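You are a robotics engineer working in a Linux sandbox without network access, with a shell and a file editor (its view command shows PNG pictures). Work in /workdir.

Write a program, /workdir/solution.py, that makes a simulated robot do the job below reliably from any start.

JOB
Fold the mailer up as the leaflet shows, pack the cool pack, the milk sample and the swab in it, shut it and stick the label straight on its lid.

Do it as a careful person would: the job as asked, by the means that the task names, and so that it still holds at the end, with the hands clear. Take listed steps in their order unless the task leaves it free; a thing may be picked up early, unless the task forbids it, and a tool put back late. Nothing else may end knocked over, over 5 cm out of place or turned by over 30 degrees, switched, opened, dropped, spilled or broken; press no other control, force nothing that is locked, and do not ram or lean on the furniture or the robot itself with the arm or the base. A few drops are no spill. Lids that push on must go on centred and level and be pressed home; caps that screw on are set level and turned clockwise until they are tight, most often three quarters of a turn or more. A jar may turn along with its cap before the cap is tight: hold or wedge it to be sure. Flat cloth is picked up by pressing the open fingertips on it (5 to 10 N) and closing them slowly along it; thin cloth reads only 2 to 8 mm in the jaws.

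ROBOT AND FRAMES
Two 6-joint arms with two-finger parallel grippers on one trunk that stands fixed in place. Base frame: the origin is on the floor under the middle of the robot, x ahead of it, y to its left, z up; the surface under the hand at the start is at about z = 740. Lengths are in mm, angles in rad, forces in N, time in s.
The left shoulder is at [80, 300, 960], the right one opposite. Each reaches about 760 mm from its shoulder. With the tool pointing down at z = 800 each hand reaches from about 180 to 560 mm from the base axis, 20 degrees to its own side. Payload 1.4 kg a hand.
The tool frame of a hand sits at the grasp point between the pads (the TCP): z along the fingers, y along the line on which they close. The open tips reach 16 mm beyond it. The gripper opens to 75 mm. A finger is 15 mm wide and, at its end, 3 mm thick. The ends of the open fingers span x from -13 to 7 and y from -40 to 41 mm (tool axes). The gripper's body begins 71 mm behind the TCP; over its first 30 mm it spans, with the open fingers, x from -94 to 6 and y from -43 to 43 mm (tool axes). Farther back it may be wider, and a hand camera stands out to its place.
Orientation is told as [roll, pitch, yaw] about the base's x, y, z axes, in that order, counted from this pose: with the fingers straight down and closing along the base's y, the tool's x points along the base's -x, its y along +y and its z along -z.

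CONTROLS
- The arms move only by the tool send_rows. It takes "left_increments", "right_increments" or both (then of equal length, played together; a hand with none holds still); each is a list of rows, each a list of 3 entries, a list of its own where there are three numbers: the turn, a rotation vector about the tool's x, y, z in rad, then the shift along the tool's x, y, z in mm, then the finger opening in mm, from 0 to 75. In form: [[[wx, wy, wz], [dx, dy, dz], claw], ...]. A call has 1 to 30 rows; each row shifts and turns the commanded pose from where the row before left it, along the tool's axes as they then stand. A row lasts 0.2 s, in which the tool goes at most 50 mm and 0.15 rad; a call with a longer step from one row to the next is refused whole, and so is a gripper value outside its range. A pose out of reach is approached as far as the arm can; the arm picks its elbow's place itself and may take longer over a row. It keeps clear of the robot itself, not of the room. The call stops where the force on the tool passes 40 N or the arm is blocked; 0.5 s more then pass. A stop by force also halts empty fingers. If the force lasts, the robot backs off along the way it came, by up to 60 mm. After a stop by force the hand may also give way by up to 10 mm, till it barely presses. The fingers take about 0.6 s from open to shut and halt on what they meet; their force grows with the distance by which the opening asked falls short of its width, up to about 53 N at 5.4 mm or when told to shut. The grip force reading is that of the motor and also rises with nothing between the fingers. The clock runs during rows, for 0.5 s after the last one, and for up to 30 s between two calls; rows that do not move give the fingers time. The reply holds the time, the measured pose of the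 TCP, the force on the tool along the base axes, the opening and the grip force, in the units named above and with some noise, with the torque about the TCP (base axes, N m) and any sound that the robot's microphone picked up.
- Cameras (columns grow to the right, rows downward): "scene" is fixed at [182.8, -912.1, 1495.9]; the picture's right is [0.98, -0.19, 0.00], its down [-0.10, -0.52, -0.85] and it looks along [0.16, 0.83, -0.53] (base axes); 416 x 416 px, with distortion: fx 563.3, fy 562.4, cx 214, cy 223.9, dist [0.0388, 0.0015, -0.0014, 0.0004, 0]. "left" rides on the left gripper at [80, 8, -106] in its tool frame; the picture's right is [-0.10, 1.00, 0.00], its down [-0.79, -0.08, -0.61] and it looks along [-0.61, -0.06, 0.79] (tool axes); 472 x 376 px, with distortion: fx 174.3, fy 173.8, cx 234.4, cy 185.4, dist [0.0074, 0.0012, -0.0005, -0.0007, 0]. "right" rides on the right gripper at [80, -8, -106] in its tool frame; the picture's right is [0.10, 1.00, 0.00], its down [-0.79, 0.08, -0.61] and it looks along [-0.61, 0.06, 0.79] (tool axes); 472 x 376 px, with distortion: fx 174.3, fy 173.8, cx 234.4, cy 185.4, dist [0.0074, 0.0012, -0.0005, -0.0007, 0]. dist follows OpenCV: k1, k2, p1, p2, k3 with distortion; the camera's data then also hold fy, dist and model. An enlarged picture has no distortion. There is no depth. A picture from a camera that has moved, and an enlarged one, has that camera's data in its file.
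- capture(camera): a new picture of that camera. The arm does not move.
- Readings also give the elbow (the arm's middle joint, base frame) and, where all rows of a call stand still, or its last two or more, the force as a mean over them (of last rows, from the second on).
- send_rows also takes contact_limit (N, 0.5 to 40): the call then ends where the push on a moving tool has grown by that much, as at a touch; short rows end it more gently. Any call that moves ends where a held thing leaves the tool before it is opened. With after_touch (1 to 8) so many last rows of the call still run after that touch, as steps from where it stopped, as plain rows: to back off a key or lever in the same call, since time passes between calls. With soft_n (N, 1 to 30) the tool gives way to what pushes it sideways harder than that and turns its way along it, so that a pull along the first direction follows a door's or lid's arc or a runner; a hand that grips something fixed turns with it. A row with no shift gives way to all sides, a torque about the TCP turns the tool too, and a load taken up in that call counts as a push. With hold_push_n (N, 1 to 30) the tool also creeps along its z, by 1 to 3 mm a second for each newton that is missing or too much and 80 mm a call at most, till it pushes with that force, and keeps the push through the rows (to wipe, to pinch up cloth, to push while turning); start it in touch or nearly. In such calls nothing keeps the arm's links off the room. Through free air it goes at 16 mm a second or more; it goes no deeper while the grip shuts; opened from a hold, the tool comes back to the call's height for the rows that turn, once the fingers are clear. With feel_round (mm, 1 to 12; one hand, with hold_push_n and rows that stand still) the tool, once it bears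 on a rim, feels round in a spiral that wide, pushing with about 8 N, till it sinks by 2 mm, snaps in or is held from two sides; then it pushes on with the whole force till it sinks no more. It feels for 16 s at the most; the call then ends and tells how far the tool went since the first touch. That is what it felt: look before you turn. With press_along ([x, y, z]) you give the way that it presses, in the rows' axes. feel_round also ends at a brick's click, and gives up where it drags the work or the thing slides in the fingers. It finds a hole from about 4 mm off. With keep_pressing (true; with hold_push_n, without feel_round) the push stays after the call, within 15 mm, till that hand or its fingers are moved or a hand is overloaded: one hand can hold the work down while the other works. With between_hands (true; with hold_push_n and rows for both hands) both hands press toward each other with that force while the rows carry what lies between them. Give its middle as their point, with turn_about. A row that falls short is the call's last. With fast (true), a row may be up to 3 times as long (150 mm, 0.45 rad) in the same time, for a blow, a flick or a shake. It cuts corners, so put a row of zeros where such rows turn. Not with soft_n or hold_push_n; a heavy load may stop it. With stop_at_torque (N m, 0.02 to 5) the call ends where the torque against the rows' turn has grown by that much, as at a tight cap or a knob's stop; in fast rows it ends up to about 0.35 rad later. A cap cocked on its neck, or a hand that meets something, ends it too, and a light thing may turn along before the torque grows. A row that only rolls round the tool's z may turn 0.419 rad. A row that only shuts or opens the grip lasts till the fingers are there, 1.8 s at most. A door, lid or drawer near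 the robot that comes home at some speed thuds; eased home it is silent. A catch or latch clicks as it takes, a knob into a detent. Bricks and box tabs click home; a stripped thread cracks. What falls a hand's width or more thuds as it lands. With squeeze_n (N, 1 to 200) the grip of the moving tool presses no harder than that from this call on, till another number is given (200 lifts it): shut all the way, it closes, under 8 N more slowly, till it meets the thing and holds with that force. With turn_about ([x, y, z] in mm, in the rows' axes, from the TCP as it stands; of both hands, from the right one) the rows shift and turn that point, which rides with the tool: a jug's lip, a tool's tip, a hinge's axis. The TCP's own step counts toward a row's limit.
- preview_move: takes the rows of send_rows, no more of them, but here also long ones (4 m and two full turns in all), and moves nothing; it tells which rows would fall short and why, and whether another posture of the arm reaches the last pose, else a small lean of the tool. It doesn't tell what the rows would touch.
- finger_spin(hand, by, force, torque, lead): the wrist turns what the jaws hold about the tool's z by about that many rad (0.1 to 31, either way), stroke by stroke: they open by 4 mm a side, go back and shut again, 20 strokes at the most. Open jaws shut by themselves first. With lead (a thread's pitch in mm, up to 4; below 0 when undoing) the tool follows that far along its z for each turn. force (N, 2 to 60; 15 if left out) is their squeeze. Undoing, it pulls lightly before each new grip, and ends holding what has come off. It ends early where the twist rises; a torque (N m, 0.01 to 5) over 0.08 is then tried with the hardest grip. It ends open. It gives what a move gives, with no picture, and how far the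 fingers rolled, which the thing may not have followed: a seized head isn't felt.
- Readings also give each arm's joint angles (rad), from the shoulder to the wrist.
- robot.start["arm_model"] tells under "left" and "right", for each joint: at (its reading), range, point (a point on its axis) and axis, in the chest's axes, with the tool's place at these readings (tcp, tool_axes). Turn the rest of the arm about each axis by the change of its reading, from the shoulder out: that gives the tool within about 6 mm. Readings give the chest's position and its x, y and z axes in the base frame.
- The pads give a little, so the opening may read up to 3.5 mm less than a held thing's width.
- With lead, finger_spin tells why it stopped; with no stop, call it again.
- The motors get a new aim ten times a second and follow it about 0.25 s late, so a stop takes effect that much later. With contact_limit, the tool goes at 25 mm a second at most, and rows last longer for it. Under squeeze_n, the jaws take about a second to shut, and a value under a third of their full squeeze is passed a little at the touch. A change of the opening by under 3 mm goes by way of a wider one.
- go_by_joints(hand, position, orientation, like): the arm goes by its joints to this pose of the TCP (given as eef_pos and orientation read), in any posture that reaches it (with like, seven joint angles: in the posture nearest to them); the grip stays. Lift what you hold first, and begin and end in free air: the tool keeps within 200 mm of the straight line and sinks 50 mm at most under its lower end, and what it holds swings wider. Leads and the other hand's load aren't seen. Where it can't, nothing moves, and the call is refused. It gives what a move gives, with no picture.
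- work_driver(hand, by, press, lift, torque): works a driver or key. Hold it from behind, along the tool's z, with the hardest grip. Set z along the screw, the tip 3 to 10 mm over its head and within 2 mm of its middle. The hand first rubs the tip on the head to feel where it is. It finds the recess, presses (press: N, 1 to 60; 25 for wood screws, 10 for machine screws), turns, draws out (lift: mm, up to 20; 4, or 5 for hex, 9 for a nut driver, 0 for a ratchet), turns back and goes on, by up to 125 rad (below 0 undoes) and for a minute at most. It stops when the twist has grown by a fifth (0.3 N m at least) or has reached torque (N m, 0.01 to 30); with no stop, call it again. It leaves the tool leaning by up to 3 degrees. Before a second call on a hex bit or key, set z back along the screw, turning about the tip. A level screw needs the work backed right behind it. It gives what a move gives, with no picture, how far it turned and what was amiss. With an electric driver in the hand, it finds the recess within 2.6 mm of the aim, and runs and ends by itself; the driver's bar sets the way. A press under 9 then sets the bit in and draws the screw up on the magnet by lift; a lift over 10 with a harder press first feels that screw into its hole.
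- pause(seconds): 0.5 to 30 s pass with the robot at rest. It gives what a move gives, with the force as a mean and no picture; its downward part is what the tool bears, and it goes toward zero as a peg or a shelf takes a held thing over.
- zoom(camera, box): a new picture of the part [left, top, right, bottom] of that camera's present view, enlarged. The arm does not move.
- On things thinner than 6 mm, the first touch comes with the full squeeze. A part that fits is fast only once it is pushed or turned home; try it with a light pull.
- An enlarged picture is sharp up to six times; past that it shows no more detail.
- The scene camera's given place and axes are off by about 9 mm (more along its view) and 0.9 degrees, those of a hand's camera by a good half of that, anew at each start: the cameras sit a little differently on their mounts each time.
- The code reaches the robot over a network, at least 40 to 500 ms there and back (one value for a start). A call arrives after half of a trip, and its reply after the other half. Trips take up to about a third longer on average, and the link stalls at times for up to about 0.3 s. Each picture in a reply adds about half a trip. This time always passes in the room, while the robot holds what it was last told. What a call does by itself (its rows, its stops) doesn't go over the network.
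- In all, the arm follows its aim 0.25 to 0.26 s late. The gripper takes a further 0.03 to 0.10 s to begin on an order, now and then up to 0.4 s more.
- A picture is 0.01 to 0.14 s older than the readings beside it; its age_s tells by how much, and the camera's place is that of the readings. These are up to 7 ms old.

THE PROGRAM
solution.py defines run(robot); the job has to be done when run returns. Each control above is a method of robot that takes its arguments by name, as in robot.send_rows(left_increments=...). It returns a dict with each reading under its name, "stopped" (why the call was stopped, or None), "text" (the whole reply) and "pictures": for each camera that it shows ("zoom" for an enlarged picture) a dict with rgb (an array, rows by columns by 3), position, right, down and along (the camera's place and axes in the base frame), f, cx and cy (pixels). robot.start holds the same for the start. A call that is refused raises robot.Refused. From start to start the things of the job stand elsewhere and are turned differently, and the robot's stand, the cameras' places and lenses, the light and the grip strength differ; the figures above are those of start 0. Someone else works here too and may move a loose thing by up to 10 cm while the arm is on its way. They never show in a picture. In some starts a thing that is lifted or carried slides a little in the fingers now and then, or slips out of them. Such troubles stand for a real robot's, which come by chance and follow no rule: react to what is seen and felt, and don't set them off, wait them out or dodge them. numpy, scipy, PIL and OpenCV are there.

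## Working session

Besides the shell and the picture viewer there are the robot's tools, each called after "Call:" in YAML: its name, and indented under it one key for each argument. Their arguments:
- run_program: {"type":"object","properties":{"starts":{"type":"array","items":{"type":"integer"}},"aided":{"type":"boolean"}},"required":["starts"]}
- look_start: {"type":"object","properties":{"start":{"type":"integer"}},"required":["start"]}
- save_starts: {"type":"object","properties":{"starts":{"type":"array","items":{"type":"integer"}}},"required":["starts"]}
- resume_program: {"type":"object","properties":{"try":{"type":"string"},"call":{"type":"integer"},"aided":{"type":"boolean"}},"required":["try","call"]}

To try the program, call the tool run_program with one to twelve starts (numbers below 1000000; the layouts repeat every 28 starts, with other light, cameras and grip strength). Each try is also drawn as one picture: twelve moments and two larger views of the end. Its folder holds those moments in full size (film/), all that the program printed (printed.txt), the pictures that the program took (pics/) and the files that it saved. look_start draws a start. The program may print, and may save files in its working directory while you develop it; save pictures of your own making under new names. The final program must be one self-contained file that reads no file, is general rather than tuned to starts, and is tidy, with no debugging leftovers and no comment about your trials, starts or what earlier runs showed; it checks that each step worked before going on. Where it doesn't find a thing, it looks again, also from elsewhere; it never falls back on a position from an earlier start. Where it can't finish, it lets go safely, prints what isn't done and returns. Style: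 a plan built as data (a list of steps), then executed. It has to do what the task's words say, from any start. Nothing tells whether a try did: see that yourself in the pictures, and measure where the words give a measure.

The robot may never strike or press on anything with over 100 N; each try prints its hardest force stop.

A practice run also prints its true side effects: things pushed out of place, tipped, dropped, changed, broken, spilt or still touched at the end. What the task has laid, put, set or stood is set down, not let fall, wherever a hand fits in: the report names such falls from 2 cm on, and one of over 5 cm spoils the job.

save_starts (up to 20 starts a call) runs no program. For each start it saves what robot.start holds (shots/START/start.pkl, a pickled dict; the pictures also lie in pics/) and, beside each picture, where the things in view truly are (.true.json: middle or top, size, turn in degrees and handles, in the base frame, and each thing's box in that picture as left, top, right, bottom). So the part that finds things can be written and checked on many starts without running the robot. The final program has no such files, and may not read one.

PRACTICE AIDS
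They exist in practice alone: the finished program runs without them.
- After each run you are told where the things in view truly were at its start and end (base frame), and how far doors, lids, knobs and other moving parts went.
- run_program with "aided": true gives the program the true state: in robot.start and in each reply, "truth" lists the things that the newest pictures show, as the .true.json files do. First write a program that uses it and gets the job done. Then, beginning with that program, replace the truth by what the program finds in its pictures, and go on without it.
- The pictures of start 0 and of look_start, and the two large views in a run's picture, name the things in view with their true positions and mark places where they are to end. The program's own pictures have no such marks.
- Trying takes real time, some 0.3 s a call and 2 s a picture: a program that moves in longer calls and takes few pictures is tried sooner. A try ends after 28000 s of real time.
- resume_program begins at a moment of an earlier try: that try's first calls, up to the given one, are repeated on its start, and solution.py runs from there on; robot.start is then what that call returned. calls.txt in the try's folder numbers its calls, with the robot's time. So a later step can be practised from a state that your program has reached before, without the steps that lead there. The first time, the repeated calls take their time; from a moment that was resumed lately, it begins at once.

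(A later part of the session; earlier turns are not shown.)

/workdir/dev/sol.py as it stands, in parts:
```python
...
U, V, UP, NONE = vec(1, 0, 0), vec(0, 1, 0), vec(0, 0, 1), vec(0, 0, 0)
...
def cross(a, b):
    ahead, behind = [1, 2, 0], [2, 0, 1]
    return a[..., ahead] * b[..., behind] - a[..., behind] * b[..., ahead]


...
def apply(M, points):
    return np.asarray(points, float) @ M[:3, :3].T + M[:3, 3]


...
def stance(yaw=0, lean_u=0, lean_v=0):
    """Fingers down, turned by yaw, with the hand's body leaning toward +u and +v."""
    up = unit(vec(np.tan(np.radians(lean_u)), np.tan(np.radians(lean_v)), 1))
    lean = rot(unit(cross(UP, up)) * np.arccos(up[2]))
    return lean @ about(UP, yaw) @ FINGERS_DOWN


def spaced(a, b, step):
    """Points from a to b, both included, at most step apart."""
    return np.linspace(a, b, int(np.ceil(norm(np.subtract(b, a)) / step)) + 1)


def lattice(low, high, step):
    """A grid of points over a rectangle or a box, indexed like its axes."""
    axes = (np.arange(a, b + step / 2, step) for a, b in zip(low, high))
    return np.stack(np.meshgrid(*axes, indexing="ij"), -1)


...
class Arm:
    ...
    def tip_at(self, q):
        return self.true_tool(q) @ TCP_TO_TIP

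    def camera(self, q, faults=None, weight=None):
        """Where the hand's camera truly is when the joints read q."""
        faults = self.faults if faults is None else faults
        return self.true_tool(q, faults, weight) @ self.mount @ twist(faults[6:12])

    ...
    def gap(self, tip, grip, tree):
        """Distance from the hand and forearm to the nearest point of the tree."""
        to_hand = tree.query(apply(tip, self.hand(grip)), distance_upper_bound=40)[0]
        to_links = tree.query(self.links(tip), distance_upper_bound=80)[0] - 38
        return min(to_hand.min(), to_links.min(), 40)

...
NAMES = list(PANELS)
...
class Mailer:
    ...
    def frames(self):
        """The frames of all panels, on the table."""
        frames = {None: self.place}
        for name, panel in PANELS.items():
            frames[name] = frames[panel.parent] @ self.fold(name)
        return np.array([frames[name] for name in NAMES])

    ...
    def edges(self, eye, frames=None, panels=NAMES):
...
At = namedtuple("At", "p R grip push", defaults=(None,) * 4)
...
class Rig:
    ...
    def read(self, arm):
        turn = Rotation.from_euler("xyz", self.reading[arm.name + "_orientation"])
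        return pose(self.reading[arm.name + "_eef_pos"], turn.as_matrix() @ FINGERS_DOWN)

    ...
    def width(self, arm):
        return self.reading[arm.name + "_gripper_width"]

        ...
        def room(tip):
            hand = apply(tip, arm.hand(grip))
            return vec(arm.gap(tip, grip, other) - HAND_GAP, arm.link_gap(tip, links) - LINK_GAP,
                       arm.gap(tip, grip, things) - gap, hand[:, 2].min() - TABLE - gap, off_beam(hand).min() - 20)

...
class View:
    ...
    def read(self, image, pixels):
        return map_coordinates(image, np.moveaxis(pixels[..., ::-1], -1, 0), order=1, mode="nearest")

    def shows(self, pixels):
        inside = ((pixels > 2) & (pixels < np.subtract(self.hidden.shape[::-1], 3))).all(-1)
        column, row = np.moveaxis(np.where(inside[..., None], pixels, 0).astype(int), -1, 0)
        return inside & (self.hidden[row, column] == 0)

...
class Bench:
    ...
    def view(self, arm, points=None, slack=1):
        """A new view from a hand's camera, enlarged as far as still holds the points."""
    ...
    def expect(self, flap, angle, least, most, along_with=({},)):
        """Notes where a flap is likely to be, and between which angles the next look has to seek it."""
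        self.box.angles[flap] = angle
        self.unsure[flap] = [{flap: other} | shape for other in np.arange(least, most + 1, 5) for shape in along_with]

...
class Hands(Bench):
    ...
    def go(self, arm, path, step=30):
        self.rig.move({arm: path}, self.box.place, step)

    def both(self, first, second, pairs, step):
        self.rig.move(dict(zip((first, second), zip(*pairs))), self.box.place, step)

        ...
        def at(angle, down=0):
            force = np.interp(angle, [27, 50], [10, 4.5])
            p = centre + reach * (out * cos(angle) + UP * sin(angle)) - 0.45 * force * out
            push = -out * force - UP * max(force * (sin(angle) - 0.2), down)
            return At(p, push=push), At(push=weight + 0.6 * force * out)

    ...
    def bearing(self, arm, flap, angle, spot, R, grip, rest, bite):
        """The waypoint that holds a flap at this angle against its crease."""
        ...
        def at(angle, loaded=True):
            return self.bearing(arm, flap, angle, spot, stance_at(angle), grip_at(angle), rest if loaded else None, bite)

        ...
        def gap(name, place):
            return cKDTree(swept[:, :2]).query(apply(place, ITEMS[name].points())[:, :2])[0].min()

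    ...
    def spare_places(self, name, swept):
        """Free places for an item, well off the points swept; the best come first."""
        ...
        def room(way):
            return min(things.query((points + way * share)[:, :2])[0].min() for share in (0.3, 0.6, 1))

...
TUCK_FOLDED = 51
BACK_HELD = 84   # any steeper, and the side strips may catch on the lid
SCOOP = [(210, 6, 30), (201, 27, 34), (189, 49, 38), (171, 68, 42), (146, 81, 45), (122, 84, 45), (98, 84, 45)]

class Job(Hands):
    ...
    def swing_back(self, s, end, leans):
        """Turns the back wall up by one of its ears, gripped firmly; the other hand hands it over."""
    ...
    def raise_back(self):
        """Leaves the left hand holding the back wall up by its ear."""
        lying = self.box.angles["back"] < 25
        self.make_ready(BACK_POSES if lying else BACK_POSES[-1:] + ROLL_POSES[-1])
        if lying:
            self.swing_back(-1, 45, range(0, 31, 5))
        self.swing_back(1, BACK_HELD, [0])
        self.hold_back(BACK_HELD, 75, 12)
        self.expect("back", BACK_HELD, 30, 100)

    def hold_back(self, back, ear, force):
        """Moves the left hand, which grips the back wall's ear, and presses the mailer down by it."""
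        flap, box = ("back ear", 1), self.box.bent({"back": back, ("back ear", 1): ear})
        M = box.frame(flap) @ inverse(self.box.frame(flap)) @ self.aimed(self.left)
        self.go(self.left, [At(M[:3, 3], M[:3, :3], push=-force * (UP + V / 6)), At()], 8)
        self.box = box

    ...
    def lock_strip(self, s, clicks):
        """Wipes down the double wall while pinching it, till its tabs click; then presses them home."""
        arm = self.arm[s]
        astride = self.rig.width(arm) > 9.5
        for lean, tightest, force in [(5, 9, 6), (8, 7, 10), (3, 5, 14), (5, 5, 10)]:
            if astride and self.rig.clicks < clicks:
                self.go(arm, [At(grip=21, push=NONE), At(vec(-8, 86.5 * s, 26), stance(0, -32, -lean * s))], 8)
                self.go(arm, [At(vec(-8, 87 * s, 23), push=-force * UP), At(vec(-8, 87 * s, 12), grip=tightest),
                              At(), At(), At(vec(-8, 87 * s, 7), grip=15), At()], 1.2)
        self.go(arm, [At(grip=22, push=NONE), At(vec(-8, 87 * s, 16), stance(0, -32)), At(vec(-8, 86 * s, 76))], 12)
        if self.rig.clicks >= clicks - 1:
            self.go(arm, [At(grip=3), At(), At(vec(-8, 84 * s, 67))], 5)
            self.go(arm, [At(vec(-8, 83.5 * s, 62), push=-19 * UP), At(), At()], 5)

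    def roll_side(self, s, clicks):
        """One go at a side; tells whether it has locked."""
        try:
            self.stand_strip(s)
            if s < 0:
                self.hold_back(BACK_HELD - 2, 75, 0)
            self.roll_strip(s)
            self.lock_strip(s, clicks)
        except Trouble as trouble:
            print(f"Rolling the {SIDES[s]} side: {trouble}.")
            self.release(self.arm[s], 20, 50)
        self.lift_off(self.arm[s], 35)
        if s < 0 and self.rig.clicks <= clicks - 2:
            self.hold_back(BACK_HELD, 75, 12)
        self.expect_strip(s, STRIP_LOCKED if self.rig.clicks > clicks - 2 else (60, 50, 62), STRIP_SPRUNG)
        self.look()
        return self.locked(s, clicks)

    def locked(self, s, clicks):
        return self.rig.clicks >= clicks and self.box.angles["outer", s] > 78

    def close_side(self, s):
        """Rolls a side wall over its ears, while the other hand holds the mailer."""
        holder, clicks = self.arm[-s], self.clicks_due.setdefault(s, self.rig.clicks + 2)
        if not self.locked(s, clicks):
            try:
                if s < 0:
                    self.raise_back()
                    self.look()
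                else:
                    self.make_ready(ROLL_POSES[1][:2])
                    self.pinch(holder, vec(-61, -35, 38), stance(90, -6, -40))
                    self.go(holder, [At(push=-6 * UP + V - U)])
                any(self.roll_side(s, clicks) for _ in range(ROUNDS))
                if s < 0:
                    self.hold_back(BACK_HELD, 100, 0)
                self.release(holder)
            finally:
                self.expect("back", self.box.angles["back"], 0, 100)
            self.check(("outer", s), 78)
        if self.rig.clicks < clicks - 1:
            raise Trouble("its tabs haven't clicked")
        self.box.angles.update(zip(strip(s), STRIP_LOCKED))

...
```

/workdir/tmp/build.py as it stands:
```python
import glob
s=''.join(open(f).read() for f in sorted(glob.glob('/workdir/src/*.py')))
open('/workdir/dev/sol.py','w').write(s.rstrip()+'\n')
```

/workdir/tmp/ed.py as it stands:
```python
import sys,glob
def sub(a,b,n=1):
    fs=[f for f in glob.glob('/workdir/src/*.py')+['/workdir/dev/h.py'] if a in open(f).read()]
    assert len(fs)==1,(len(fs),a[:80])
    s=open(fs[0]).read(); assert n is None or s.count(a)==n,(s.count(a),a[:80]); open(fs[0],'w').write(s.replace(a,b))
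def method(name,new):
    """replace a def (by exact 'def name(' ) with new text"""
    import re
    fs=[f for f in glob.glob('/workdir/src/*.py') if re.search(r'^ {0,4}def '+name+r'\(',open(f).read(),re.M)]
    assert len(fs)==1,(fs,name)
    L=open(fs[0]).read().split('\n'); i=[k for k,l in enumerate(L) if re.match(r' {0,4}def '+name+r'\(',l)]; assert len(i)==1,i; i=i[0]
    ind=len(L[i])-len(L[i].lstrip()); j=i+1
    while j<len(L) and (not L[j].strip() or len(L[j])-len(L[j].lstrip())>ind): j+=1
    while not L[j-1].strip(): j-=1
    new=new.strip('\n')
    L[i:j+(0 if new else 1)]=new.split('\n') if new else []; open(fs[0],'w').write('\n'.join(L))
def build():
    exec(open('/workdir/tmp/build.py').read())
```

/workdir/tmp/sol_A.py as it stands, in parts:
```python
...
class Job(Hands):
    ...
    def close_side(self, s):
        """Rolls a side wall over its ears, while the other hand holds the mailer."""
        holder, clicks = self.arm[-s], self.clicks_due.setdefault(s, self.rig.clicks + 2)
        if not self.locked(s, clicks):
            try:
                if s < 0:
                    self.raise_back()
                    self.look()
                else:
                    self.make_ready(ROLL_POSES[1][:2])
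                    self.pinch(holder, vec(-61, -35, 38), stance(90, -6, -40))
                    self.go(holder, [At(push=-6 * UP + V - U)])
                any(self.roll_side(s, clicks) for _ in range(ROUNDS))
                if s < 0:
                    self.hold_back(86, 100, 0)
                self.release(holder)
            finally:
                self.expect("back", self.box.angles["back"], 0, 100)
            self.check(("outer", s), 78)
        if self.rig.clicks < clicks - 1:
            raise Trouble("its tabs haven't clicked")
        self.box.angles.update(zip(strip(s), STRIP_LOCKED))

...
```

Call:
resume_program:
  try: "102_start180"
  call: 442
  aided: true

```text
start 180: the program ran to its end; ended at 913 s after 59 calls; force stops 0; side effects: none; picture: runs/106_start180/film.png
truly, at the start (base frame, mm): mailer middle [355.0, 21.0, 741.0], turned -73.0 degrees; cool pack middle [363.0, 416.0, 750.0], turned -104.0 degrees; mailer inside top [359.0, 22.0, 743.0], turned -73.0 degrees; milk sample middle [533.0, 256.0, 757.0], turned 48.0 degrees; swab middle [436.0, 261.0, 748.0], turned 73.0 degrees; label middle [440.0, -296.0, 815.0], turned -96.0 degrees; mailer left inner wall middle [299.0, 201.0, 741.0], turned to 0.0 degrees (shut 90.0, open 0.0); black lead middle [338.0, -480.0, 743.0]; mailer left wall top middle [309.0, 170.0, 741.0], turned to 0.0 degrees (shut 90.0, open 0.0); mailer left outer wall middle [319.0, 137.0, 741.0], turned to -0.0 degrees (shut 90.0, open 0.0); mailer left back ear middle [405.0, 156.0, 741.0], turned to 0.0 degrees (shut 90.0, open 0.0); black plug middle [457.0, -446.0, 746.0], turned -90.0 degrees; mailer left lid wing middle [495.0, 171.0, 741.0], turned to 0.0 degrees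 (shut 90.0, open 0.0); mailer left front ear middle [237.0, 104.0, 741.0], turned to -0.0 degrees (shut 90.0, open 0.0); label feeder middle [478.0, -300.0, 777.0], turned -96.0 degrees; red lead middle [338.0, -590.0, 743.0]
truly, at the end (base frame, mm): mailer middle [364.0, 95.0, 741.0], turned -94.0 degrees; cool pack middle [363.0, 416.0, 750.0], turned -104.0 degrees; mailer inside top [368.0, 95.0, 743.0], turned -94.0 degrees; milk sample middle [539.0, 305.0, 757.0], turned 49.0 degrees; swab middle [501.0, 379.0, 748.0], turned 0.0 degrees; label middle [440.0, -296.0, 815.0], turned -96.0 degrees; mailer left inner wall middle [378.0, 282.0, 752.0], turned to 18.5 degrees (shut 90.0, open 0.0); mailer left front ear middle [338.0, 187.0, 771.0], turned to 85.9 degrees (shut 90.0, open 0.0); mailer left wall top middle [376.0, 250.0, 742.0], turned to -0.0 degrees (shut 90.0, open 0.0); mailer left outer wall middle [373.0, 216.0, 742.0], turned to 0.3 degrees (shut 90.0, open 0.0); mailer left back ear middle [433.0, 179.0, 781.0], turned to 87.8 degrees (shut 90.0, open 0.0); label feeder middle [478.0, -300.0, 777.0], turned -96.0 degrees; mailer left lid wing middle [518.0, 186.0, 823.0], turned to 0.1 degrees (shut 90.0, open 0.0); mailer front wall middle [305.0, 99.0, 772.0], turned to 89.3 degrees (shut 90.0, open 0.0); black lead middle [338.0, -480.0, 743.0]; black plug middle [457.0, -446.0, 746.0], turned -90.0 degrees
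truly, parts that move: mailer left inner wall turns from 90 (shut) to 0 (open) degrees: 0 at the start, 0 to 18.6 on the way, 18.5 at the end; mailer left wall top turns from 90 (shut) to 0 (open) degrees: 0 at the start, -0.1 to 0 on the way, -0 at the end; mailer left outer wall turns from 90 (shut) to 0 (open) degrees: -0 at the start, -0 to 1.5 on the way, 0.3 at the end; mailer left back ear turns from 90 (shut) to 0 (open) degrees: 0 at the start, 0 to 104.6 on the way, 87.8 at the end; mailer left lid wing turns from 90 (shut) to 0 (open) degrees: 0 at the start, 0 to 0.3 on the way, 0.1 at the end; mailer left front ear turns from 90 (shut) to 0 (open) degrees: -0 at the start, -0 to 86.1 on the way, 85.9 at the end; mailer right inner wall turns from 90 (shut) to 0 (open) degrees: 16.3 at the start, 16.2 to 111.4 on the way, 58.2 at the end; mailer right wall top turns from 90 (shut) to 0 (open) degrees: 2.7 at the start, 2.7 to 86.8 on the way, 41.9 at the end
```

```bash
cd /workdir; grep -v " pv \|travel" $(ls -d runs/* | tail -1)/log.txt | cut -c1-170 | tail -n +13
```

```text
466 release r[28 -85 91]e[-0 2 2]g24.0 | B45.4 M(1,-4,1) 
467 swing_back l[27 88 41]e[1 1 0]g1.9 | B84.3 M(0,-3,1) lbe=88 back=84
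468 hold_back l[26 96 40]e[-2 -1 -1]d29g1.9 | M(0,-3,1) lbe=74
## 471 look (0.9,2.8,0.2) drift3 back=85 | err front-6 rt+12 ri-12 
475 stand_strip r[-7 -95 90]e[1 5 4] | M(-2,-2,-1) ri=26 rt=10 ro=81
476 stand_strip r[-7 -182 57]e[1 3 2] | B84.8 t1 M(-2,-2,-1) ri=18 rt=4 ro=41
477 stand_strip r[-9 -100 47]e[-1 2 1]g16.0 | t1 M(-5,0,-3) lbe=77 ro=90
478 stand_strip r[-9 -94 74]e[-1 3 0]g16.0 | t1 M(-7,0,-5) lbe=79 rt=6
479 stand_strip r[-9 -89 63]e[-1 3 3]d13g24.1 | M(-8,3,-6) ri=29 rt=30 rbe=96 rfe=101
480 hold_back l[32 98 42]e[2 3 0]g1.9 | M(-7,5,-5) ri=26 rt=25 rbe=94
481 roll_strip r[-8 -83 51]e[-0 5 3]d35g18.4 | M(-7,5,-6) ri=50 rt=86 rbe=89 rfe=92
483 roll_strip r[-6 -82 20]e[2 4 9]d18g9.4 | M(-4,6,-4) ri=111 rt=69 rfe=90
484 lock_strip r[-7 -85 76]e[1 1 0]g21.9 | M(-5,6,-4) ri=107
486 hold_back l[29 97 39]e[1 3 -1]d31g1.9 | M(-4,5,-5) 
## 489 look (0.9,1.8,0.2) drift7 ro=90 rt=70 ri=107 | err rt-34 ri-37 BAD
490 hold_back l[31 75 41]e[3 2 1]g1.9 | B85.3 M(0,-4,-1) lbe=105
491 release l[7 69 82]e[2 2 -0]g24.1 | B42.5 M(-2,-5,-1) lbe=88 ri=58 rt=42 back=42
## 497 look (-0.6,0.5,-0.2) drift4 back=43 | err lbe+11 ro+34 ri+12 
## TROUBLE 497 sol.Trouble: its tabs haven't clicked @ close_side:1996 < perform:2182
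## GAVE UP
===== 497 end t=908 cpu=6
## END cpu6 floor=0 front=89 back=43 lid=-0 tuck=-0 lfe=86 lbe=88 lw=0 lo=0 lt=-0 li=18 rfe=90 rbe=86 rw=0 ro=52 rt=42 ri=58 cool(-24.2,319.9,-99.9) milk(159.3,221.8,53.1
```

```bash
cd /workdir; cat > tmp/e.py <<'EOF'
from ed import *
sub("BACK_HELD = 84   # any steeper, and the side strips may catch on the lid\n","")
sub("""                self.hold_back(BACK_HELD - 2, 75, 0)
""","""                self.hold_back(89, 75, 0)
""")
sub("""        self.swing_back(1, BACK_HELD, [0])
        self.hold_back(BACK_HELD, 75, 12)
        self.expect("back", BACK_HELD, 30, 100)""","""        self.swing_back(1, 87, [0])
        self.hold_back(87, 75, 12)
        self.expect("back", 87, 30, 100)""")
sub("""            self.hold_back(BACK_HELD, 75, 12)
        self.expect_strip""","""            self.hold_back(87, 75, 12)
        self.expect_strip""")
sub("self.hold_back(BACK_HELD, 100, 0)","self.hold_back(86, 100, 0)")
sub('''        """One go at a side; tells whether it has locked."""''','''        """One go at a side; tells whether it has locked.

        If the back wall leans inward the strip catches on the lid; if outward, on the ear.
        """''')
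sub("""        astride = self.rig.width(arm) > 9.5
""","""        if self.rig.clicks < clicks:
            self.go(arm, [At(grip=5.5), At(), At()])
        astride = self.rig.width(arm) > 6.4
""")
build()
EOF
cd tmp && python e.py
```

```text
(no output)
```

Call:
resume_program:
  try: "102_start180"
  call: 442
  aided: true

```text
start 180: the program ran to its end; ended at 985 s after 89 calls; force stops 0; side effects: none; picture: runs/107_start180/film.png
truly, at the start (base frame, mm): mailer middle [355.0, 21.0, 741.0], turned -73.0 degrees; cool pack middle [363.0, 416.0, 750.0], turned -104.0 degrees; mailer inside top [359.0, 22.0, 743.0], turned -73.0 degrees; milk sample middle [533.0, 256.0, 757.0], turned 48.0 degrees; swab middle [436.0, 261.0, 748.0], turned 73.0 degrees; label middle [440.0, -296.0, 815.0], turned -96.0 degrees; mailer left inner wall middle [299.0, 201.0, 741.0], turned to 0.0 degrees (shut 90.0, open 0.0); black lead middle [338.0, -480.0, 743.0]; mailer left wall top middle [309.0, 170.0, 741.0], turned to 0.0 degrees (shut 90.0, open 0.0); mailer left outer wall middle [319.0, 137.0, 741.0], turned to -0.0 degrees (shut 90.0, open 0.0); mailer left back ear middle [405.0, 156.0, 741.0], turned to 0.0 degrees (shut 90.0, open 0.0); black plug middle [457.0, -446.0, 746.0], turned -90.0 degrees; mailer left lid wing middle [495.0, 171.0, 741.0], turned to 0.0 degrees (shut 90.0, open 0.0); mailer left front ear middle [237.0, 104.0, 741.0], turned to -0.0 degrees (shut 90.0, open 0.0); label feeder middle [478.0, -300.0, 777.0], turned -96.0 degrees; red lead middle [338.0, -590.0, 743.0]
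truly, at the end (base frame, mm): mailer middle [376.0, 89.0, 741.0], turned -92.0 degrees; cool pack middle [363.0, 416.0, 750.0], turned -104.0 degrees; mailer inside top [380.0, 89.0, 743.0], turned -92.0 degrees; milk sample middle [539.0, 305.0, 757.0], turned 49.0 degrees; swab middle [501.0, 379.0, 748.0], turned 0.0 degrees; label middle [440.0, -296.0, 815.0], turned -96.0 degrees; mailer left lid wing middle [451.0, 188.0, 860.0], turned to -0.1 degrees (shut 90.0, open 0.0); mailer left wall top middle [380.0, 177.0, 802.0], turned to 90.7 degrees (shut 90.0, open 0.0); mailer left front ear middle [345.0, 178.0, 772.0], turned to 89.5 degrees (shut 90.0, open 0.0); mailer left outer wall middle [380.0, 180.0, 772.0], turned to 89.5 degrees (shut 90.0, open 0.0); mailer left inner wall middle [379.0, 173.0, 772.0], turned to 88.7 degrees (shut 90.0, open 0.0); label feeder middle [478.0, -300.0, 777.0], turned -96.0 degrees; mailer left back ear middle [415.0, 175.0, 773.0], turned to 89.5 degrees (shut 90.0, open 0.0); mailer tuck flap middle [454.0, 86.0, 943.0], turned to -0.0 degrees (shut 90.0, open 0.0); mailer lid middle [446.0, 86.0, 859.0], turned to -0.2 degrees (shut 90.0, open 0.0); mailer front wall middle [315.0, 92.0, 772.0], turned to 86.0 degrees (shut 90.0, open 0.0)
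truly, parts that move: mailer left inner wall turns from 90 (shut) to 0 (open) degrees: 0 at the start, 0 to 99.4 on the way, 88.7 at the end; mailer left wall top turns from 90 (shut) to 0 (open) degrees: 0 at the start, -0.1 to 93.9 on the way, 90.7 at the end; mailer left outer wall turns from 90 (shut) to 0 (open) degrees: -0 at the start, -0 to 90.6 on the way, 89.5 at the end; mailer left back ear turns from 90 (shut) to 0 (open) degrees: 0 at the start, 0 to 101.3 on the way, 89.5 at the end; mailer left lid wing turns from 90 (shut) to 0 (open) degrees: 0 at the start, -0.1 to 0.3 on the way, -0.1 at the end; mailer left front ear turns from 90 (shut) to 0 (open) degrees: -0 at the start, -0 to 93.5 on the way, 89.5 at the end; mailer right inner wall turns from 90 (shut) to 0 (open) degrees: 16.3 at the start, 16.2 to 100.8 on the way, 87.5 at the end; mailer right wall top turns from 90 (shut) to 0 (open) degrees: 2.7 at the start, 2.7 to 99.2 on the way, 91.8 at the end
```

```bash
cd /workdir; grep -v " pv \|travel" $(ls -d runs/* | tail -1)/log.txt | cut -c1-170 | tail -n +13
```

```text
466 release r[29 -85 90]e[0 3 1]g24.1 | B44.8 M(-2,-9,2) rbe=90
467 swing_back l[29 86 41]e[5 -1 2]g1.7 | B88.0 t1 M(10,-8,4) lbe=85 back=88
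468 hold_back l[27 94 39]e[1 -3 0]d35g1.7 | t1 M(10,-9,4) lbe=71
## 471 look (0.5,2.7,0.1) drift13 back=88 | err rt+12 ri-12 
475 stand_strip r[-7 -96 90]e[1 4 4] | t1 M(-2,-2,-1) ri=25 rt=9 ro=81
476 stand_strip r[-7 -183 58]e[1 2 3] | B88.4 t1 M(-2,-2,-1) ri=18 rt=4 ro=41
477 stand_strip r[-10 -99 47]e[-2 2 1]g15.7 | t1 M(-4,-0,-3) lbe=73 ro=90
478 stand_strip r[-9 -95 75]e[-1 2 1]g15.7 | t2 M(-8,1,-5) lo=2 lbe=76
479 stand_strip r[-9 -90 63]e[-1 2 3]g24.0 | M(-8,5,-6) ri=26 rt=23 rbe=92
480 hold_back l[27 100 40]e[5 1 2]g1.7 | M(-8,7,-6) rt=19
481 roll_strip r[-7 -82 53]e[1 7 5]d36g18.6 | M(-7,8,-6) rt=99
 !! ['heard: click, click']
483 roll_strip r[-2 -80 20]e[6 6 9]d21g9.8 | M(-2,8,-3) ri=101 rt=80 rbe=90 rfe=90
484 lock_strip r[-8 -85 76]e[-0 1 -0]g21.6 | M(-4,7,-4) ri=98 rt=82
485 lock_strip r[-9 -82 70]e[-1 2 3]g3.2 | M(-4,7,-4) 
486 lock_strip r[-14 -86 60]e[-6 -2 -2]d35g2.9 | M(-5,7,-5) ri=87 rt=92
## 490 look (0.8,1.1,0.2) drift9 ro=90 rt=92 ri=87 | err 
491 hold_back l[27 76 43]e[5 2 3]g1.7 | B87.3 M(0,-5,-1) lbe=101 back=87
492 release l[1 70 81]e[3 1 0]g24.0 | B84.5 M(0,-5,-0) lbe=88 back=84
## 498 look (0.3,1.5,-0.2) drift5 back=84 | err lbe+11 
===== 498 before 14 t=912 cpu=7
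## 14 roll the left side over its ears @ 498
501 pinch r[-61 -34 41]e[0 1 3]g2.7 | B84.5 t3 M(3,-4,-2) 
502 close_side r[-63 -33 39]e[-2 2 1]d19g2.7 | B84.5 t3 M(2,-3,-2) 
506 stand_strip l[-6 101 89]e[2 1 3] | t2 M(2,-3,-2) li=29 lt=7 lo=76 front=88
507 stand_strip l[-6 186 56]e[2 1 0] | t2 M(2,-3,-2) li=20 lt=1 lo=38
508 stand_strip l[-7 102 47]e[1 1 0]g15.8 | t2 M(2,-3,-2) lo=88 lfe=89
509 stand_strip l[-7 97 75]e[1 -0 1]g15.8 | t2 M(2,-4,-2) 
510 stand_strip l[-5 89 65]e[3 -2 5]d12g25.1 | M(2,-4,-2) li=36 lt=21 lo=91 lbe=93 lfe=94
511 roll_strip l[-5 85 52]e[3 -3 4]d26g18.0 | M(2,-4,-2) li=38 lt=93 lbe=90 lfe=90 front=86
 !! ['heard: click, click']
513 roll_strip l[-7 86 12]e[1 -0 1]g9.9 | M(2,-4,-2) li=99 lt=81
514 lock_strip l[-5 88 76]e[3 2 0]g22.1 | M(2,-4,-2) 
515 lock_strip l[-6 85 68]e[2 1 1]g2.3 | M(2,-4,-2) 
516 lock_strip l[-12 88 59]e[-4 4 -3]d36g2.6 | M(2,-4,-2) li=89 lt=91
## 520 look (-1.7,2.4,-0.3) drift4 lo=90 lt=91 li=89 | err lfe-6 lbe+9 
521 release r[-60 -62 79]e[1 1 1]g24.3 | M(2,-2,0) 
## 527 look (0.4,0.7,0.5) drift3 back=85 | err tuck+4 lfe-7 lbe+9 lo-4 
===== 527 end t=980 cpu=9
## END cpu9 floor=0 front=86 back=85 lid=-0 tuck=-0 lfe=90 lbe=90 lw=-0 lo=90 lt=91 li=89 rfe=90 rbe=90 rw=0 ro=90 rt=92 ri=88 cool(-25.9,326.2,-101.8) milk(154.3,222.1,5
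```

```bash
cd /workdir; cat tmp/build.py; awk 'length>120{n++} END{print n" long lines"}' dev/sol.py; awk 'length>120{print FNR": "length}' dev/sol.py | tr '\n' ' '; python -m pyflakes dev/sol.py 2>&1 | head; grep -n "#" dev/sol.py | cut -c1-170; sed -n 1,40p dev/sol.py; cat src/i_plan.py; grep -n "print(\|open(\|pickle\|truth" dev/sol.py
```

```text
import glob
s=''.join(open(f).read() for f in sorted(glob.glob('/workdir/src/*.py')))
open('/workdir/dev/sol.py','w').write(s.rstrip()+'\n')
13 long lines
479: 122 777: 134 875: 124 991: 132 1014: 122 1015: 122 1066: 127 1106: 121 1525: 121 1642: 125 1794: 124 2058: 127 2156: 126 
python3.13: No module named pyflakes
29:# ---------------------------------------------------------------- geometry
154:# ---------------------------------------------------------------- the arms
160:MOST_GIVE = 45   # an arm that trails its command by much more counts as blocked
336:# What an arm's readings are off by: joint offsets, camera mount, sag under weight, stand.
342:# ---------------------------------------------------------------- the mailer
345:CREASE_STIFFNESS = 0.026   # N mm for each mm of crease and each degree from its rest
399:# The folds in which a strip's three panels stay by themselves.
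443:# The edges that an eye can see: each one's panel, its point, the way across it in the
444:# eye's view, and whether it has something other than the mailer behind it.
520:# ---------------------------------------------------------------- the things to pack
563:# The label's frame is in its middle, with x along it, away from the end that overhangs the feeder.
570:# ---------------------------------------------------------------- moving
572:# A waypoint of the fingertips; what is left out stays as it was.
574:# One row of a move: the pose asked for, the fingertips' aim, the opening and the push.
796:# ---------------------------------------------------------------- seeing
1131:# ---------------------------------------------------------------- keeping track
1364:# ---------------------------------------------------------------- handling
1384:SLIDE_LOSS, SLIDE_PLAY = 0.11, 3   # the mailer lags behind the fingers by this share of its way and these mm
1385:LID_LINE = -8   # where the lid is pushed
1448:    # ------------------------------------------------------------ folding
1536:    # ------------------------------------------------------------ sliding the mailer
1630:    # ------------------------------------------------------------ carrying
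1762:# ---------------------------------------------------------------- the steps
2191:# ---------------------------------------------------------------- the plan
"""Fold a mailer, pack it, shut it and label it.

Lengths are in mm, forces in N, angles in degrees unless they are joint angles or
rotation vectors.  The mailer's frame has its origin on the table under the middle of
the floor panel, u toward the lid, v to the left and z up.
"""
import re
from collections import namedtuple
from contextlib import suppress
from functools import partial
from itertools import product

import cv2
import numpy as np
from scipy.ndimage import gaussian_filter, gaussian_filter1d, map_coordinates
from scipy.optimize import least_squares
from scipy.spatial import cKDTree
from scipy.spatial.transform import Rotation


class Trouble(Exception):
    """Something did not go as the step needs it."""


class NoRoute(Trouble):
    """A hand can't get there from where it is."""


# ---------------------------------------------------------------- geometry

def vec(*values):
    return np.array(values, float)


U, V, UP, NONE = vec(1, 0, 0), vec(0, 1, 0), vec(0, 0, 1), vec(0, 0, 0)
TABLE = 740.0


def sin(degrees):
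    return np.sin(np.radians(degrees))
# ---------------------------------------------------------------- the plan

Step = namedtuple("Step", "words action arguments needs", defaults=[(), ()])
TRIES = 4
ROUNDS = 3
SIDES = {1: "left", -1: "right"}

FRONT_POSES = (together((-1, (-99, -50, 44), stance(90, -4, -3), 72), (1, (25, 5, 2), stance(-25, 10, 30), 0))
               + poses((-1, (-128, -50, 20), stance(90, 0, -3), 0)))
UPRIGHT_POSES = poses((-1, (-85, -55, 47), stance(90, -11, -10), 0), (1, (38, 38, 16), stance(-50, 8, 26), 0))
FRONT_EAR_POSES = {s: poses((s, (-101, 111 * s, 40), stance(55 * s, 0, 12 * s), 0),
                            (-s, (30, -70 * s, 16), stance(20 * s, 0, -25 * s), 0)) for s in SIDES}
BACK_EAR_POSES = {s: poses((s, (85, 154 * s, 14), stance(0, -5, 4 * s), 0),
                           (-s, (80, -15 * s, 16), stance(0, -10, -12 * s), 0)) for s in SIDES}
STRIP_POSES = {s: poses((s, (0, 201 * s, 14), stance(0, 0, 8 * s), 56),
                        (-s, (0, -20 * s, 16), stance(0, 0, -10 * s), 0)) for s in SIDES}
BACK_POSES = poses((-1, (93, -88, 70), stance(0, -3), 36), (-1, (85, -88, 60), stance(0, -25), 0),
                   (1, (85, 88, 90), stance(0, 3), 36))
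ROLL_POSES = {s: poses((s, (-8, 85 * s, 20), stance(0, -32), 34),
                       (s, (-8, 87 * s, 60), about(U, -45 * s) @ stance(0, -32), 18),
                       (s, (-8, 230 * s, 10), about(U, -25 * s) @ stance(0, -5), 0)) for s in SIDES}
LID_POSES = poses((-1, (87, LID_LINE, 45), stance(0, 22, -58), 0), (1, (93, LID_LINE, 225), astride(-5), 48),
                  (1, (-27, LID_LINE, 79), astride(-31), 48), (1, (68, 66, 248), stance(-90, 3, 45), 40),
                  *[(s, (92, 120 * s, 131), stance(-90 * s, 15, 45 * s), 0) for s in SIDES])
BOX_POSES = poses((1, (23, 94, 37), stance(-10, -42, 9), 0)) + ROLL_POSES[-1] + ROLL_POSES[1] + LID_POSES

PLAN = [
    Step("measure the arms against the blank", Job.calibrate_arms),
    Step("find the things on the table", Job.survey_table),
    Step("lift the front wall off the table", Job.lift_front, (), FRONT_POSES),
    Step("fold the front wall up", Job.fold_front, (), FRONT_POSES),
    *[Step(f"fold the {SIDES[s]} front ear in", Job.fold_front_ear, (s,), FRONT_EAR_POSES[s]) for s in SIDES],
    Step("stand the front wall upright", Job.right_front, (), UPRIGHT_POSES),
    *[Step(f"{verb} the {SIDES[s]} back ear", action, (s,), BACK_EAR_POSES[s])
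      for s in SIDES for verb, action in (("lift", Job.lift_back_ear), ("fold", Job.fold_back_ear))],
    *[Step(f"lift the {SIDES[s]} side off the table", Job.lift_side, (s,), STRIP_POSES[s]) for s in SIDES],
    Step("raise the back wall and roll the right side over its ears", Job.close_side, (-1,)),
    Step("roll the left side over its ears", Job.close_side, (1,)),
    *[Step(f"pack the {name}", Job.pack, (name,)) for name in ITEMS],
    *[Step(f"fold the lid's {SIDES[s]} wing", Job.fold_wing, (s,), LID_POSES) for s in SIDES],
    Step("fold the tuck flap", Job.fold_tuck, (), LID_POSES),
    Step("shut the lid", Job.shut_lid, (), LID_POSES),
    Step("stick the label on the lid", Job.stick_label),
    Step("make sure that the label lies straight", Job.check_label),
]


def run(robot):
    job = Job(robot)
    for number, step in enumerate(PLAN):
        if not job.perform(step):
            print("Not done: " + "; ".join(step.words for step in PLAN[number:]) + ".")
            break
    job.stand_back()
481:    def footprint(self, height):
950:def find_print(view, place):
1540:        footprint, things = self.box.footprint(40), self.fixtures()
1546:        gap, lying, things = self.fixture_gap(), self.box.footprint(8), cKDTree(self.fixtures())
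1634:        footprint = self.box.footprint(70)
1968:            print(f"Rolling the {SIDES[s]} side: {trouble}.")
2161:        if self.label_print()[0] < 0.04:
2164:    def label_print(self):
2165:        return np.mean([find_print(view, self.box.place @ pose((0, -13, 63))) for view in self.look()], axis=0)
2168:        if abs(askew := self.label_print()[1]) > 8:
2189:                print(f"Trying to {step.words}: {trouble}.")
2242:            print("Not done: " + "; ".join(step.words for step in PLAN[number:]) + ".")
```

```bash
cd /workdir; awk 'length>120{print FNR": "$0}' dev/sol.py; cat > tmp/unused.py <<'EOF'
import ast,re
s=open('/workdir/dev/sol.py').read(); t=ast.parse(s)
names=[n.name for n in ast.walk(t) if isinstance(n,(ast.FunctionDef,ast.ClassDef))]
for n in t.body:
    if isinstance(n,ast.Assign):
        names+=[x.id for tt in n.targets for x in ast.walk(tt) if isinstance(x,ast.Name)]
    if isinstance(n,(ast.Import,ast.ImportFrom)): names+=[a.asname or a.name for a in n.names]
print([n for n in names if len(re.findall(r'\b'+n+r'\b',s))<2])
EOF
python tmp/unused.py; sed -n '/^class Hands/,/# -* folding/p' src/g_hands.py
```

```text
479:         return np.vstack([apply(frame, self.POINTS[name]) for frame, name in zip(self.frames(), NAMES) if name in panels])
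777:                 if (count > 1 or least.min() > -7) and all((room(arm.tip_at(q)) > least).all() for q in chance.permutation(postures)):
875:         return self.tint + [np.median(self.read(layer - self.green, pixels)) for layer in (self.red, self.green, self.blue)]
991:     valid = (peak > 0) & (peak < 32) & (view.read(view.warmth, inner - step / scale) < 0.22) & view.shows(inner) & view.shows(outer)
1014:             J[:, 3:own] = (moment @ axes.T - edges.across @ np.radians(cross(axes, hinges)).T) * box.MOVED_BY[edges.panel]
1015:             J[:, own + 6 * number:][:, :6] = -np.c_[np.radians(cross(edges.point - view.eye, edges.across)), edges.across]
1066:     turns[:, :3, :3] = Rotation.from_rotvec(1.6 * lattice((-5, -5, -4), (5, 5, 4), 1).reshape(-1, 3), degrees=True).as_matrix()
1106:             known[key] = [arm.camera(q, faults, weight) for (own, q, _), weight in zip(sightings, weights) if own is arm]
1525:             return self.bearing(arm, flap, angle, spot, stance_at(angle), grip_at(angle), rest if loaded else None, bite)
1642:                 if better := [spare for spare in self.spare_places(name, swept) if gap(name, spare) > gap(name, place) + 15]:
1794:             return stance(90, np.interp(angle, [20, 50, 110, 140], [-8, -11, -11, -5]), -np.clip((angle - 70) / 2.5, 0, 25))
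2058:         self.both(arm, self.right, [at(a, (0.4 + a / 90) * (peak > rest)) for a in spaced(rest, peak, 6)] + [(At(), At())] * 25
2156:         self.go(arm, [At(grip=10), At(), At(), At(p - 12 * U - 3 * UP), At(p - 30 * U - 3 * UP), At(p - 60 * U + 20 * UP)], 4)
['run', 'true_tip', 'INNER']
class Hands(Bench):
    """Ways of pressing, lifting, folding, sliding and carrying; places are in the mailer's frame."""

    def where(self, arm):
        return inverse(self.box.place) @ self.rig.tip(arm)

    def aimed(self, arm):
        return inverse(self.box.place) @ arm.aim

    def lag(self, arm):
        """Where the fingertips are, counted from where they should be."""
        return (self.where(arm) - self.aimed(arm))[:3, 3]

    def go(self, arm, path, step=30):
        self.rig.move({arm: path}, self.box.place, step)

    def both(self, first, second, pairs, step):
        self.rig.move(dict(zip((first, second), zip(*pairs))), self.box.place, step)

    def reach(self, arm, p, R, grip=0):
        self.travel(arm, self.box.place @ pose(p, R), grip)
        arm.engaged = True

    def press(self, arm, p, R, force):
        """Sets the shut fingertips on p and presses down."""
        self.reach(arm, p + 14 * UP, R)
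        self.go(arm, [At(p), At(p - 2 * UP, push=-force * UP)], 6)

    def lift_off(self, arm, height=25):
        p = self.aimed(arm)[:3, 3]
        self.go(arm, [At(p + 2 * UP, push=NONE), At(p + height * UP)], 15)
        arm.engaged = False

    def pinch(self, arm, p, R, depth=35, grip=26):
        """Grips a panel from its edge."""
        self.reach(arm, p - depth * R[:, 2], R, grip)
        self.go(arm, [At(p), At(grip=0), At(), At(), At()], 10)
        if self.rig.width(arm) < 0.8:
            raise Trouble(f"the {arm.name} hand missed the card")

    def release(self, arm, grip=24, depth=40):
        """Opens the fingers and draws them back along themselves."""
        M = self.aimed(arm)
        self.go(arm, [At(grip=grip, push=NONE), At(), At(), At(M[:3, 3] - depth * M[:3, 2] + 10 * UP)], 12)
        arm.engaged = False

    def let_go(self):
        """Frees both hands from whatever they are at; the one that holds the card comes last."""
        for arm in sorted(self.arm.values(), key=lambda arm: (arm.grip == 0, self.rig.width(arm) > 0.8)):
            if arm.engaged:
                arm.load, width = NO_POINTS, self.rig.width(arm)
                with suppress(Trouble):
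                    if arm.grip:
                        self.go(arm, [At(grip=min(width + 16, 75), push=NONE), At(), At()])
                        self.lift_off(arm, 70)
                    else:
                        self.release(arm, min(width + 16, 75) if width > 0.8 else 0, 50)
                arm.engaged = False

    # ------------------------------------------------------------ folding
```

```bash
cd /workdir; grep -n "true_tip\|INNER" -B2 -A4 dev/sol.py | head -50; sed -n 773,779p dev/sol.py; sed -n 1523,1527p dev/sol.py; sed -n 1640,1644p dev/sol.py; sed -n 2056,2060p dev/sol.py
```

```text
249-        return stand @ self.chain(q + faults[:6] + faults[12:18] * weight)[0]
250-
251:    def true_tip(self, read):
252-        return self.tip_at(self.joints(read))
253-
254-    def levers(self, q):
255-        """Joint torque for each newton at the fingertips."""
--
1381-WORK_PLACES = sorted(lattice((280, -30, -15), (460, 135, 45), 5)[::2, ::3].reshape(-1, 3).tolist(),
1382-                     key=lambda p: abs(p[0] - 375) / 6 + abs(p[1] - 10) / 10 + abs(p[2]))
1383:OUTER, INNER = 1, -1
1384-SLIDE_LOSS, SLIDE_PLAY = 0.11, 3   # the mailer lags behind the fingers by this share of its way and these mm
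1385-LID_LINE = -8   # where the lid is pushed
1386-SPARE_PLACES = lattice((260, 200), (560, 400), 20).reshape(-1, 2)
1387-
            refused = 0
            for out, a, via, b, back in proposals(count, spreads):
                postures = np.vstack([swing(a, via), swing(via, b)])
                least = np.minimum(room(out[-1]), room(back[-1])).clip(None, 0) - slack
                if (count > 1 or least.min() > -7) and all((room(arm.tip_at(q)) > least).all() for q in chance.permutation(postures)):
                    route = out[2::2] + [arm.tip_at(q) for q in postures[-3::-2][::-1]] + back[::-2]
                    if self.allowed(arm, route):

        def at(angle, loaded=True):
            return self.bearing(arm, flap, angle, spot, stance_at(angle), grip_at(angle), rest if loaded else None, bite)

        first = at(start, False)
        for name, place in list(self.items.items()):
            if gap(name, place) < 35:
                if better := [spare for spare in self.spare_places(name, swept) if gap(name, spare) > gap(name, place) + 15]:
                    self.carry(name, better)

        self.pinch(arm, *at(rest, 0)[0][:2], 65, 40)
        self.expect("tuck", TUCK_FOLDED, 0, 90)
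        self.both(arm, self.right, [at(a, (0.4 + a / 90) * (peak > rest)) for a in spaced(rest, peak, 6)] + [(At(), At())] * 25
                  + [at(a, 0) for a in spaced(peak, TUCK_FOLDED, 6)], 20)
        self.release(arm, 24, 65)
```

```bash
cd /workdir; grep -n "OUTER" dev/sol.py | cut -c1-160; grep -n "true_tip" dev/*.py tmp/*.py | grep -v "sol" | head -3; cat > tmp/e.py <<'EOF'
from ed import *
method("true_tip","")
sub("""        return np.vstack([apply(frame, self.POINTS[name]) for frame, name in zip(self.frames(), NAMES) if name in panels])""",
"""        frames = dict(zip(NAMES, self.frames()))
        return np.vstack([apply(frames[name], self.POINTS[name]) for name in NAMES if name in panels])""")
sub("""                if (count > 1 or least.min() > -7) and all((room(arm.tip_at(q)) > least).all() for q in chance.permutation(postures)):""",
"""                if (count > 1 or least.min() > -7) and all((room(arm.tip_at(q)) > least).all()
                                                           for q in chance.permutation(postures)):""")
sub("""        return self.tint + [np.median(self.read(layer - self.green, pixels)) for layer in (self.red, self.green, self.blue)]""",
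"""        layers = self.red, self.green, self.blue
        return self.tint + [np.median(self.read(layer - self.green, pixels)) for layer in layers]""")
sub("""(view.read(view.warmth, inner - step / scale) < 0.22) & view.shows(inner) & view.shows(outer)""",
"""(view.read(view.warmth, inner - step / scale) < 0.22)
    valid &= view.shows(inner) & view.shows(outer)""")
sub("""            J[:, 3:own] = (moment @ axes.T - edges.across @ np.radians(cross(axes, hinges)).T) * box.MOVED_BY[edges.panel]
            J[:, own + 6 * number:][:, :6] = -np.c_[np.radians(cross(edges.point - view.eye, edges.across)), edges.across]""",
"""            J[:, 3:own] = moment @ axes.T - edges.across @ np.radians(cross(axes, hinges)).T
            J[:, 3:own] *= box.MOVED_BY[edges.panel]
            about_eye = np.radians(cross(edges.point - view.eye, edges.across))
            J[:, own + 6 * number:][:, :6] = -np.c_[about_eye, edges.across]""")
sub("""    turns[:, :3, :3] = Rotation.from_rotvec(1.6 * lattice((-5, -5, -4), (5, 5, 4), 1).reshape(-1, 3), degrees=True).as_matrix()""",
"""    rotvecs = 1.6 * lattice((-5, -5, -4), (5, 5, 4), 1).reshape(-1, 3)
    turns[:, :3, :3] = Rotation.from_rotvec(rotvecs, degrees=True).as_matrix()""")
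sub("""            known[key] = [arm.camera(q, faults, weight) for (own, q, _), weight in zip(sightings, weights) if own is arm]""",
"""            known[key] = [arm.camera(q, faults, weight)
                          for (own, q, _), weight in zip(sightings, weights) if own is arm]""")
sub("""            return self.bearing(arm, flap, angle, spot, stance_at(angle), grip_at(angle), rest if loaded else None, bite)""",
"""            return self.bearing(arm, flap, angle, spot, stance_at(angle), grip_at(angle),
                                rest if loaded else None, bite)""")
sub("""                if better := [spare for spare in self.spare_places(name, swept) if gap(name, spare) > gap(name, place) + 15]:""",
"""                spares = self.spare_places(name, swept)
                if better := [spare for spare in spares if gap(name, spare) > gap(name, place) + 15]:""")
sub("""            return stance(90, np.interp(angle, [20, 50, 110, 140], [-8, -11, -11, -5]), -np.clip((angle - 70) / 2.5, 0, 25))""",
"""            return stance(90, np.interp(angle, [20, 50, 110, 140], [-8, -11, -11, -5]),
                          -np.clip((angle - 70) / 2.5, 0, 25))""")
sub("""        self.both(arm, self.right, [at(a, (0.4 + a / 90) * (peak > rest)) for a in spaced(rest, peak, 6)] + [(At(), At())] * 25
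                  + [at(a, 0) for a in spaced(peak, TUCK_FOLDED, 6)], 20)""",
"""        self.both(arm, self.right, [at(a, (0.4 + a / 90) * (peak > rest)) for a in spaced(rest, peak, 6)]
                  + [(At(), At())] * 25 + [at(a, 0) for a in spaced(peak, TUCK_FOLDED, 6)], 20)""")
sub("""        self.go(arm, [At(grip=10), At(), At(), At(p - 12 * U - 3 * UP), At(p - 30 * U - 3 * UP), At(p - 60 * U + 20 * UP)], 4)""",
"""        self.go(arm, [At(grip=10), At(), At(), At(p - 12 * U - 3 * UP), At(p - 30 * U - 3 * UP),
                      At(p - 60 * U + 20 * UP)], 4)""")
build()
EOF
cd tmp; python e.py; cd ..; sed -n '/def bearing/,/def crease/p' src/g_hands.py; sed -n '/^def fit_mailer\|J\[:, 3:own\] = /,+6p' src/e_vision.py | head -20; grep -n "valid &=" -B3 -A3 dev/sol.py
```

```text
1383:OUTER, INNER = 1, -1
1493:    def touching(self, arm, box, flap, spot, R, bite=0, grip=0, finger=OUTER):
    def bearing(self, arm, flap, angle, spot, R, grip, rest, bite):
        """The waypoint that holds a flap at this angle against its crease."""
        panel, box = PANELS[flap], self.box.bent({flap: angle})
        F = box.frame(flap)[:3, :3]
        sprung = 0 if rest is None else np.clip(angle - rest + 4, 0, 10 + 0.36 * angle)
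        force = CREASE_STIFFNESS * panel.crease * sprung / ((vec(*spot, 0) - panel.hinge) @ panel.out)
        push = force * F @ (UP - panel.out * (np.interp(angle, [30, 70, 90], [2, 1, 0]) if bite else 0))
        return At(self.touching(arm, box, flap, spot, R, bite, grip) + push * (0.4, 0.4, 0.1), R, grip, push)

    def crease(self, arm, flap, spot, stance_at, peak, bite=0, dwell=6, run_up=9, grip_at=lambda angle: 0):
def fit_mailer(box, views, spread, reaches=(9, 6, 4, 3, 2, 2)):
    """Fits the mailer's place and folds, and within their slack the cameras, to the edges seen.

    spread tells by how much each may be off: x, y and yaw, then each panel's fold.  Returns
    the fitted mailer, what is left of the spread, and the number of edge points that agree.
    """
    spread = np.r_[spread, np.outer([view.slack for view in views], [0.22] * 3 + [0.9] * 3).ravel()] + 1e-4
            J[:, 3:own] = moment @ axes.T - edges.across @ np.radians(cross(axes, hinges)).T
            J[:, 3:own] *= box.MOVED_BY[edges.panel]
            about_eye = np.radians(cross(edges.point - view.eye, edges.across))
            J[:, own + 6 * number:][:, :6] = -np.c_[about_eye, edges.across]
            rows.append((J, offset, trust, np.hypot(grain / 2, reach / 4)))
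        J, offset, trust, noise = map(np.concatenate, zip(*rows))
        move = np.zeros(len(spread))
989-    on_wood = view.read(view.warmth, outer + 1.5 * step / scale) > 0.22
990-    trust = np.where(on_wood, edges.lone, 0.3 * (contrast / 0.15 - 0.3).clip(0, 1))
991-    valid = (peak > 0) & (peak < 32) & (view.read(view.warmth, inner - step / scale) < 0.22)
992:    valid &= view.shows(inner) & view.shows(outer)
993-    return offset, trust * valid * (view.local(edges.point)[:, 2] > 40), 1 / scale[:, 0]
994-
995-
```

```bash
cd /workdir; sed -n '/def touching/,/def bearing/p' src/g_hands.py; grep -n "touching(" dev/sol.py | cut -c1-160
```

```text
    def touching(self, arm, box, flap, spot, R, bite=0, grip=0, finger=OUTER):
        """Where the fingertips just bear on the outside of a flap; if they are open, one of them does.

        A flap that still slopes outward is pushed by its edge, which clings to the
        finger: the tips then keep bite below it.
        """
        panel, F = PANELS[flap], box.frame(flap)
        side = finger * np.sign(R[:, 1] @ panel.out)
        points = (arm.FINGERS[side, True] if grip else arm.fingers(0, fine=True)) @ R.T
        aside = -side * R[:, 1] * grip / 2
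        if bite and F[:3, :3] @ panel.out @ panel.out > 0:
            shift = (points[abs(points[:, 2] - bite) < 1.2] @ -panel.out).max()
            return apply(F, vec(*spot, 0) + panel.out * bite) - UP * bite + panel.out * shift + aside
        p = apply(F, (*spot, 0))
        points = apply(inverse(F), p + points)
        return p - F[:3, 2] * points[within(panel.outline, points), 2].max() + aside

    def bearing(self, arm, flap, angle, spot, R, grip, rest, bite):
1498:    def touching(self, arm, box, flap, spot, R, bite=0, grip=0, finger=OUTER):
1522:        return At(self.touching(arm, box, flap, spot, R, bite, grip) + push * (0.4, 0.4, 0.1), R, grip, push)
2044:        p = self.touching(self.right, self.box, "back", (103, LID_LINE), R)
```

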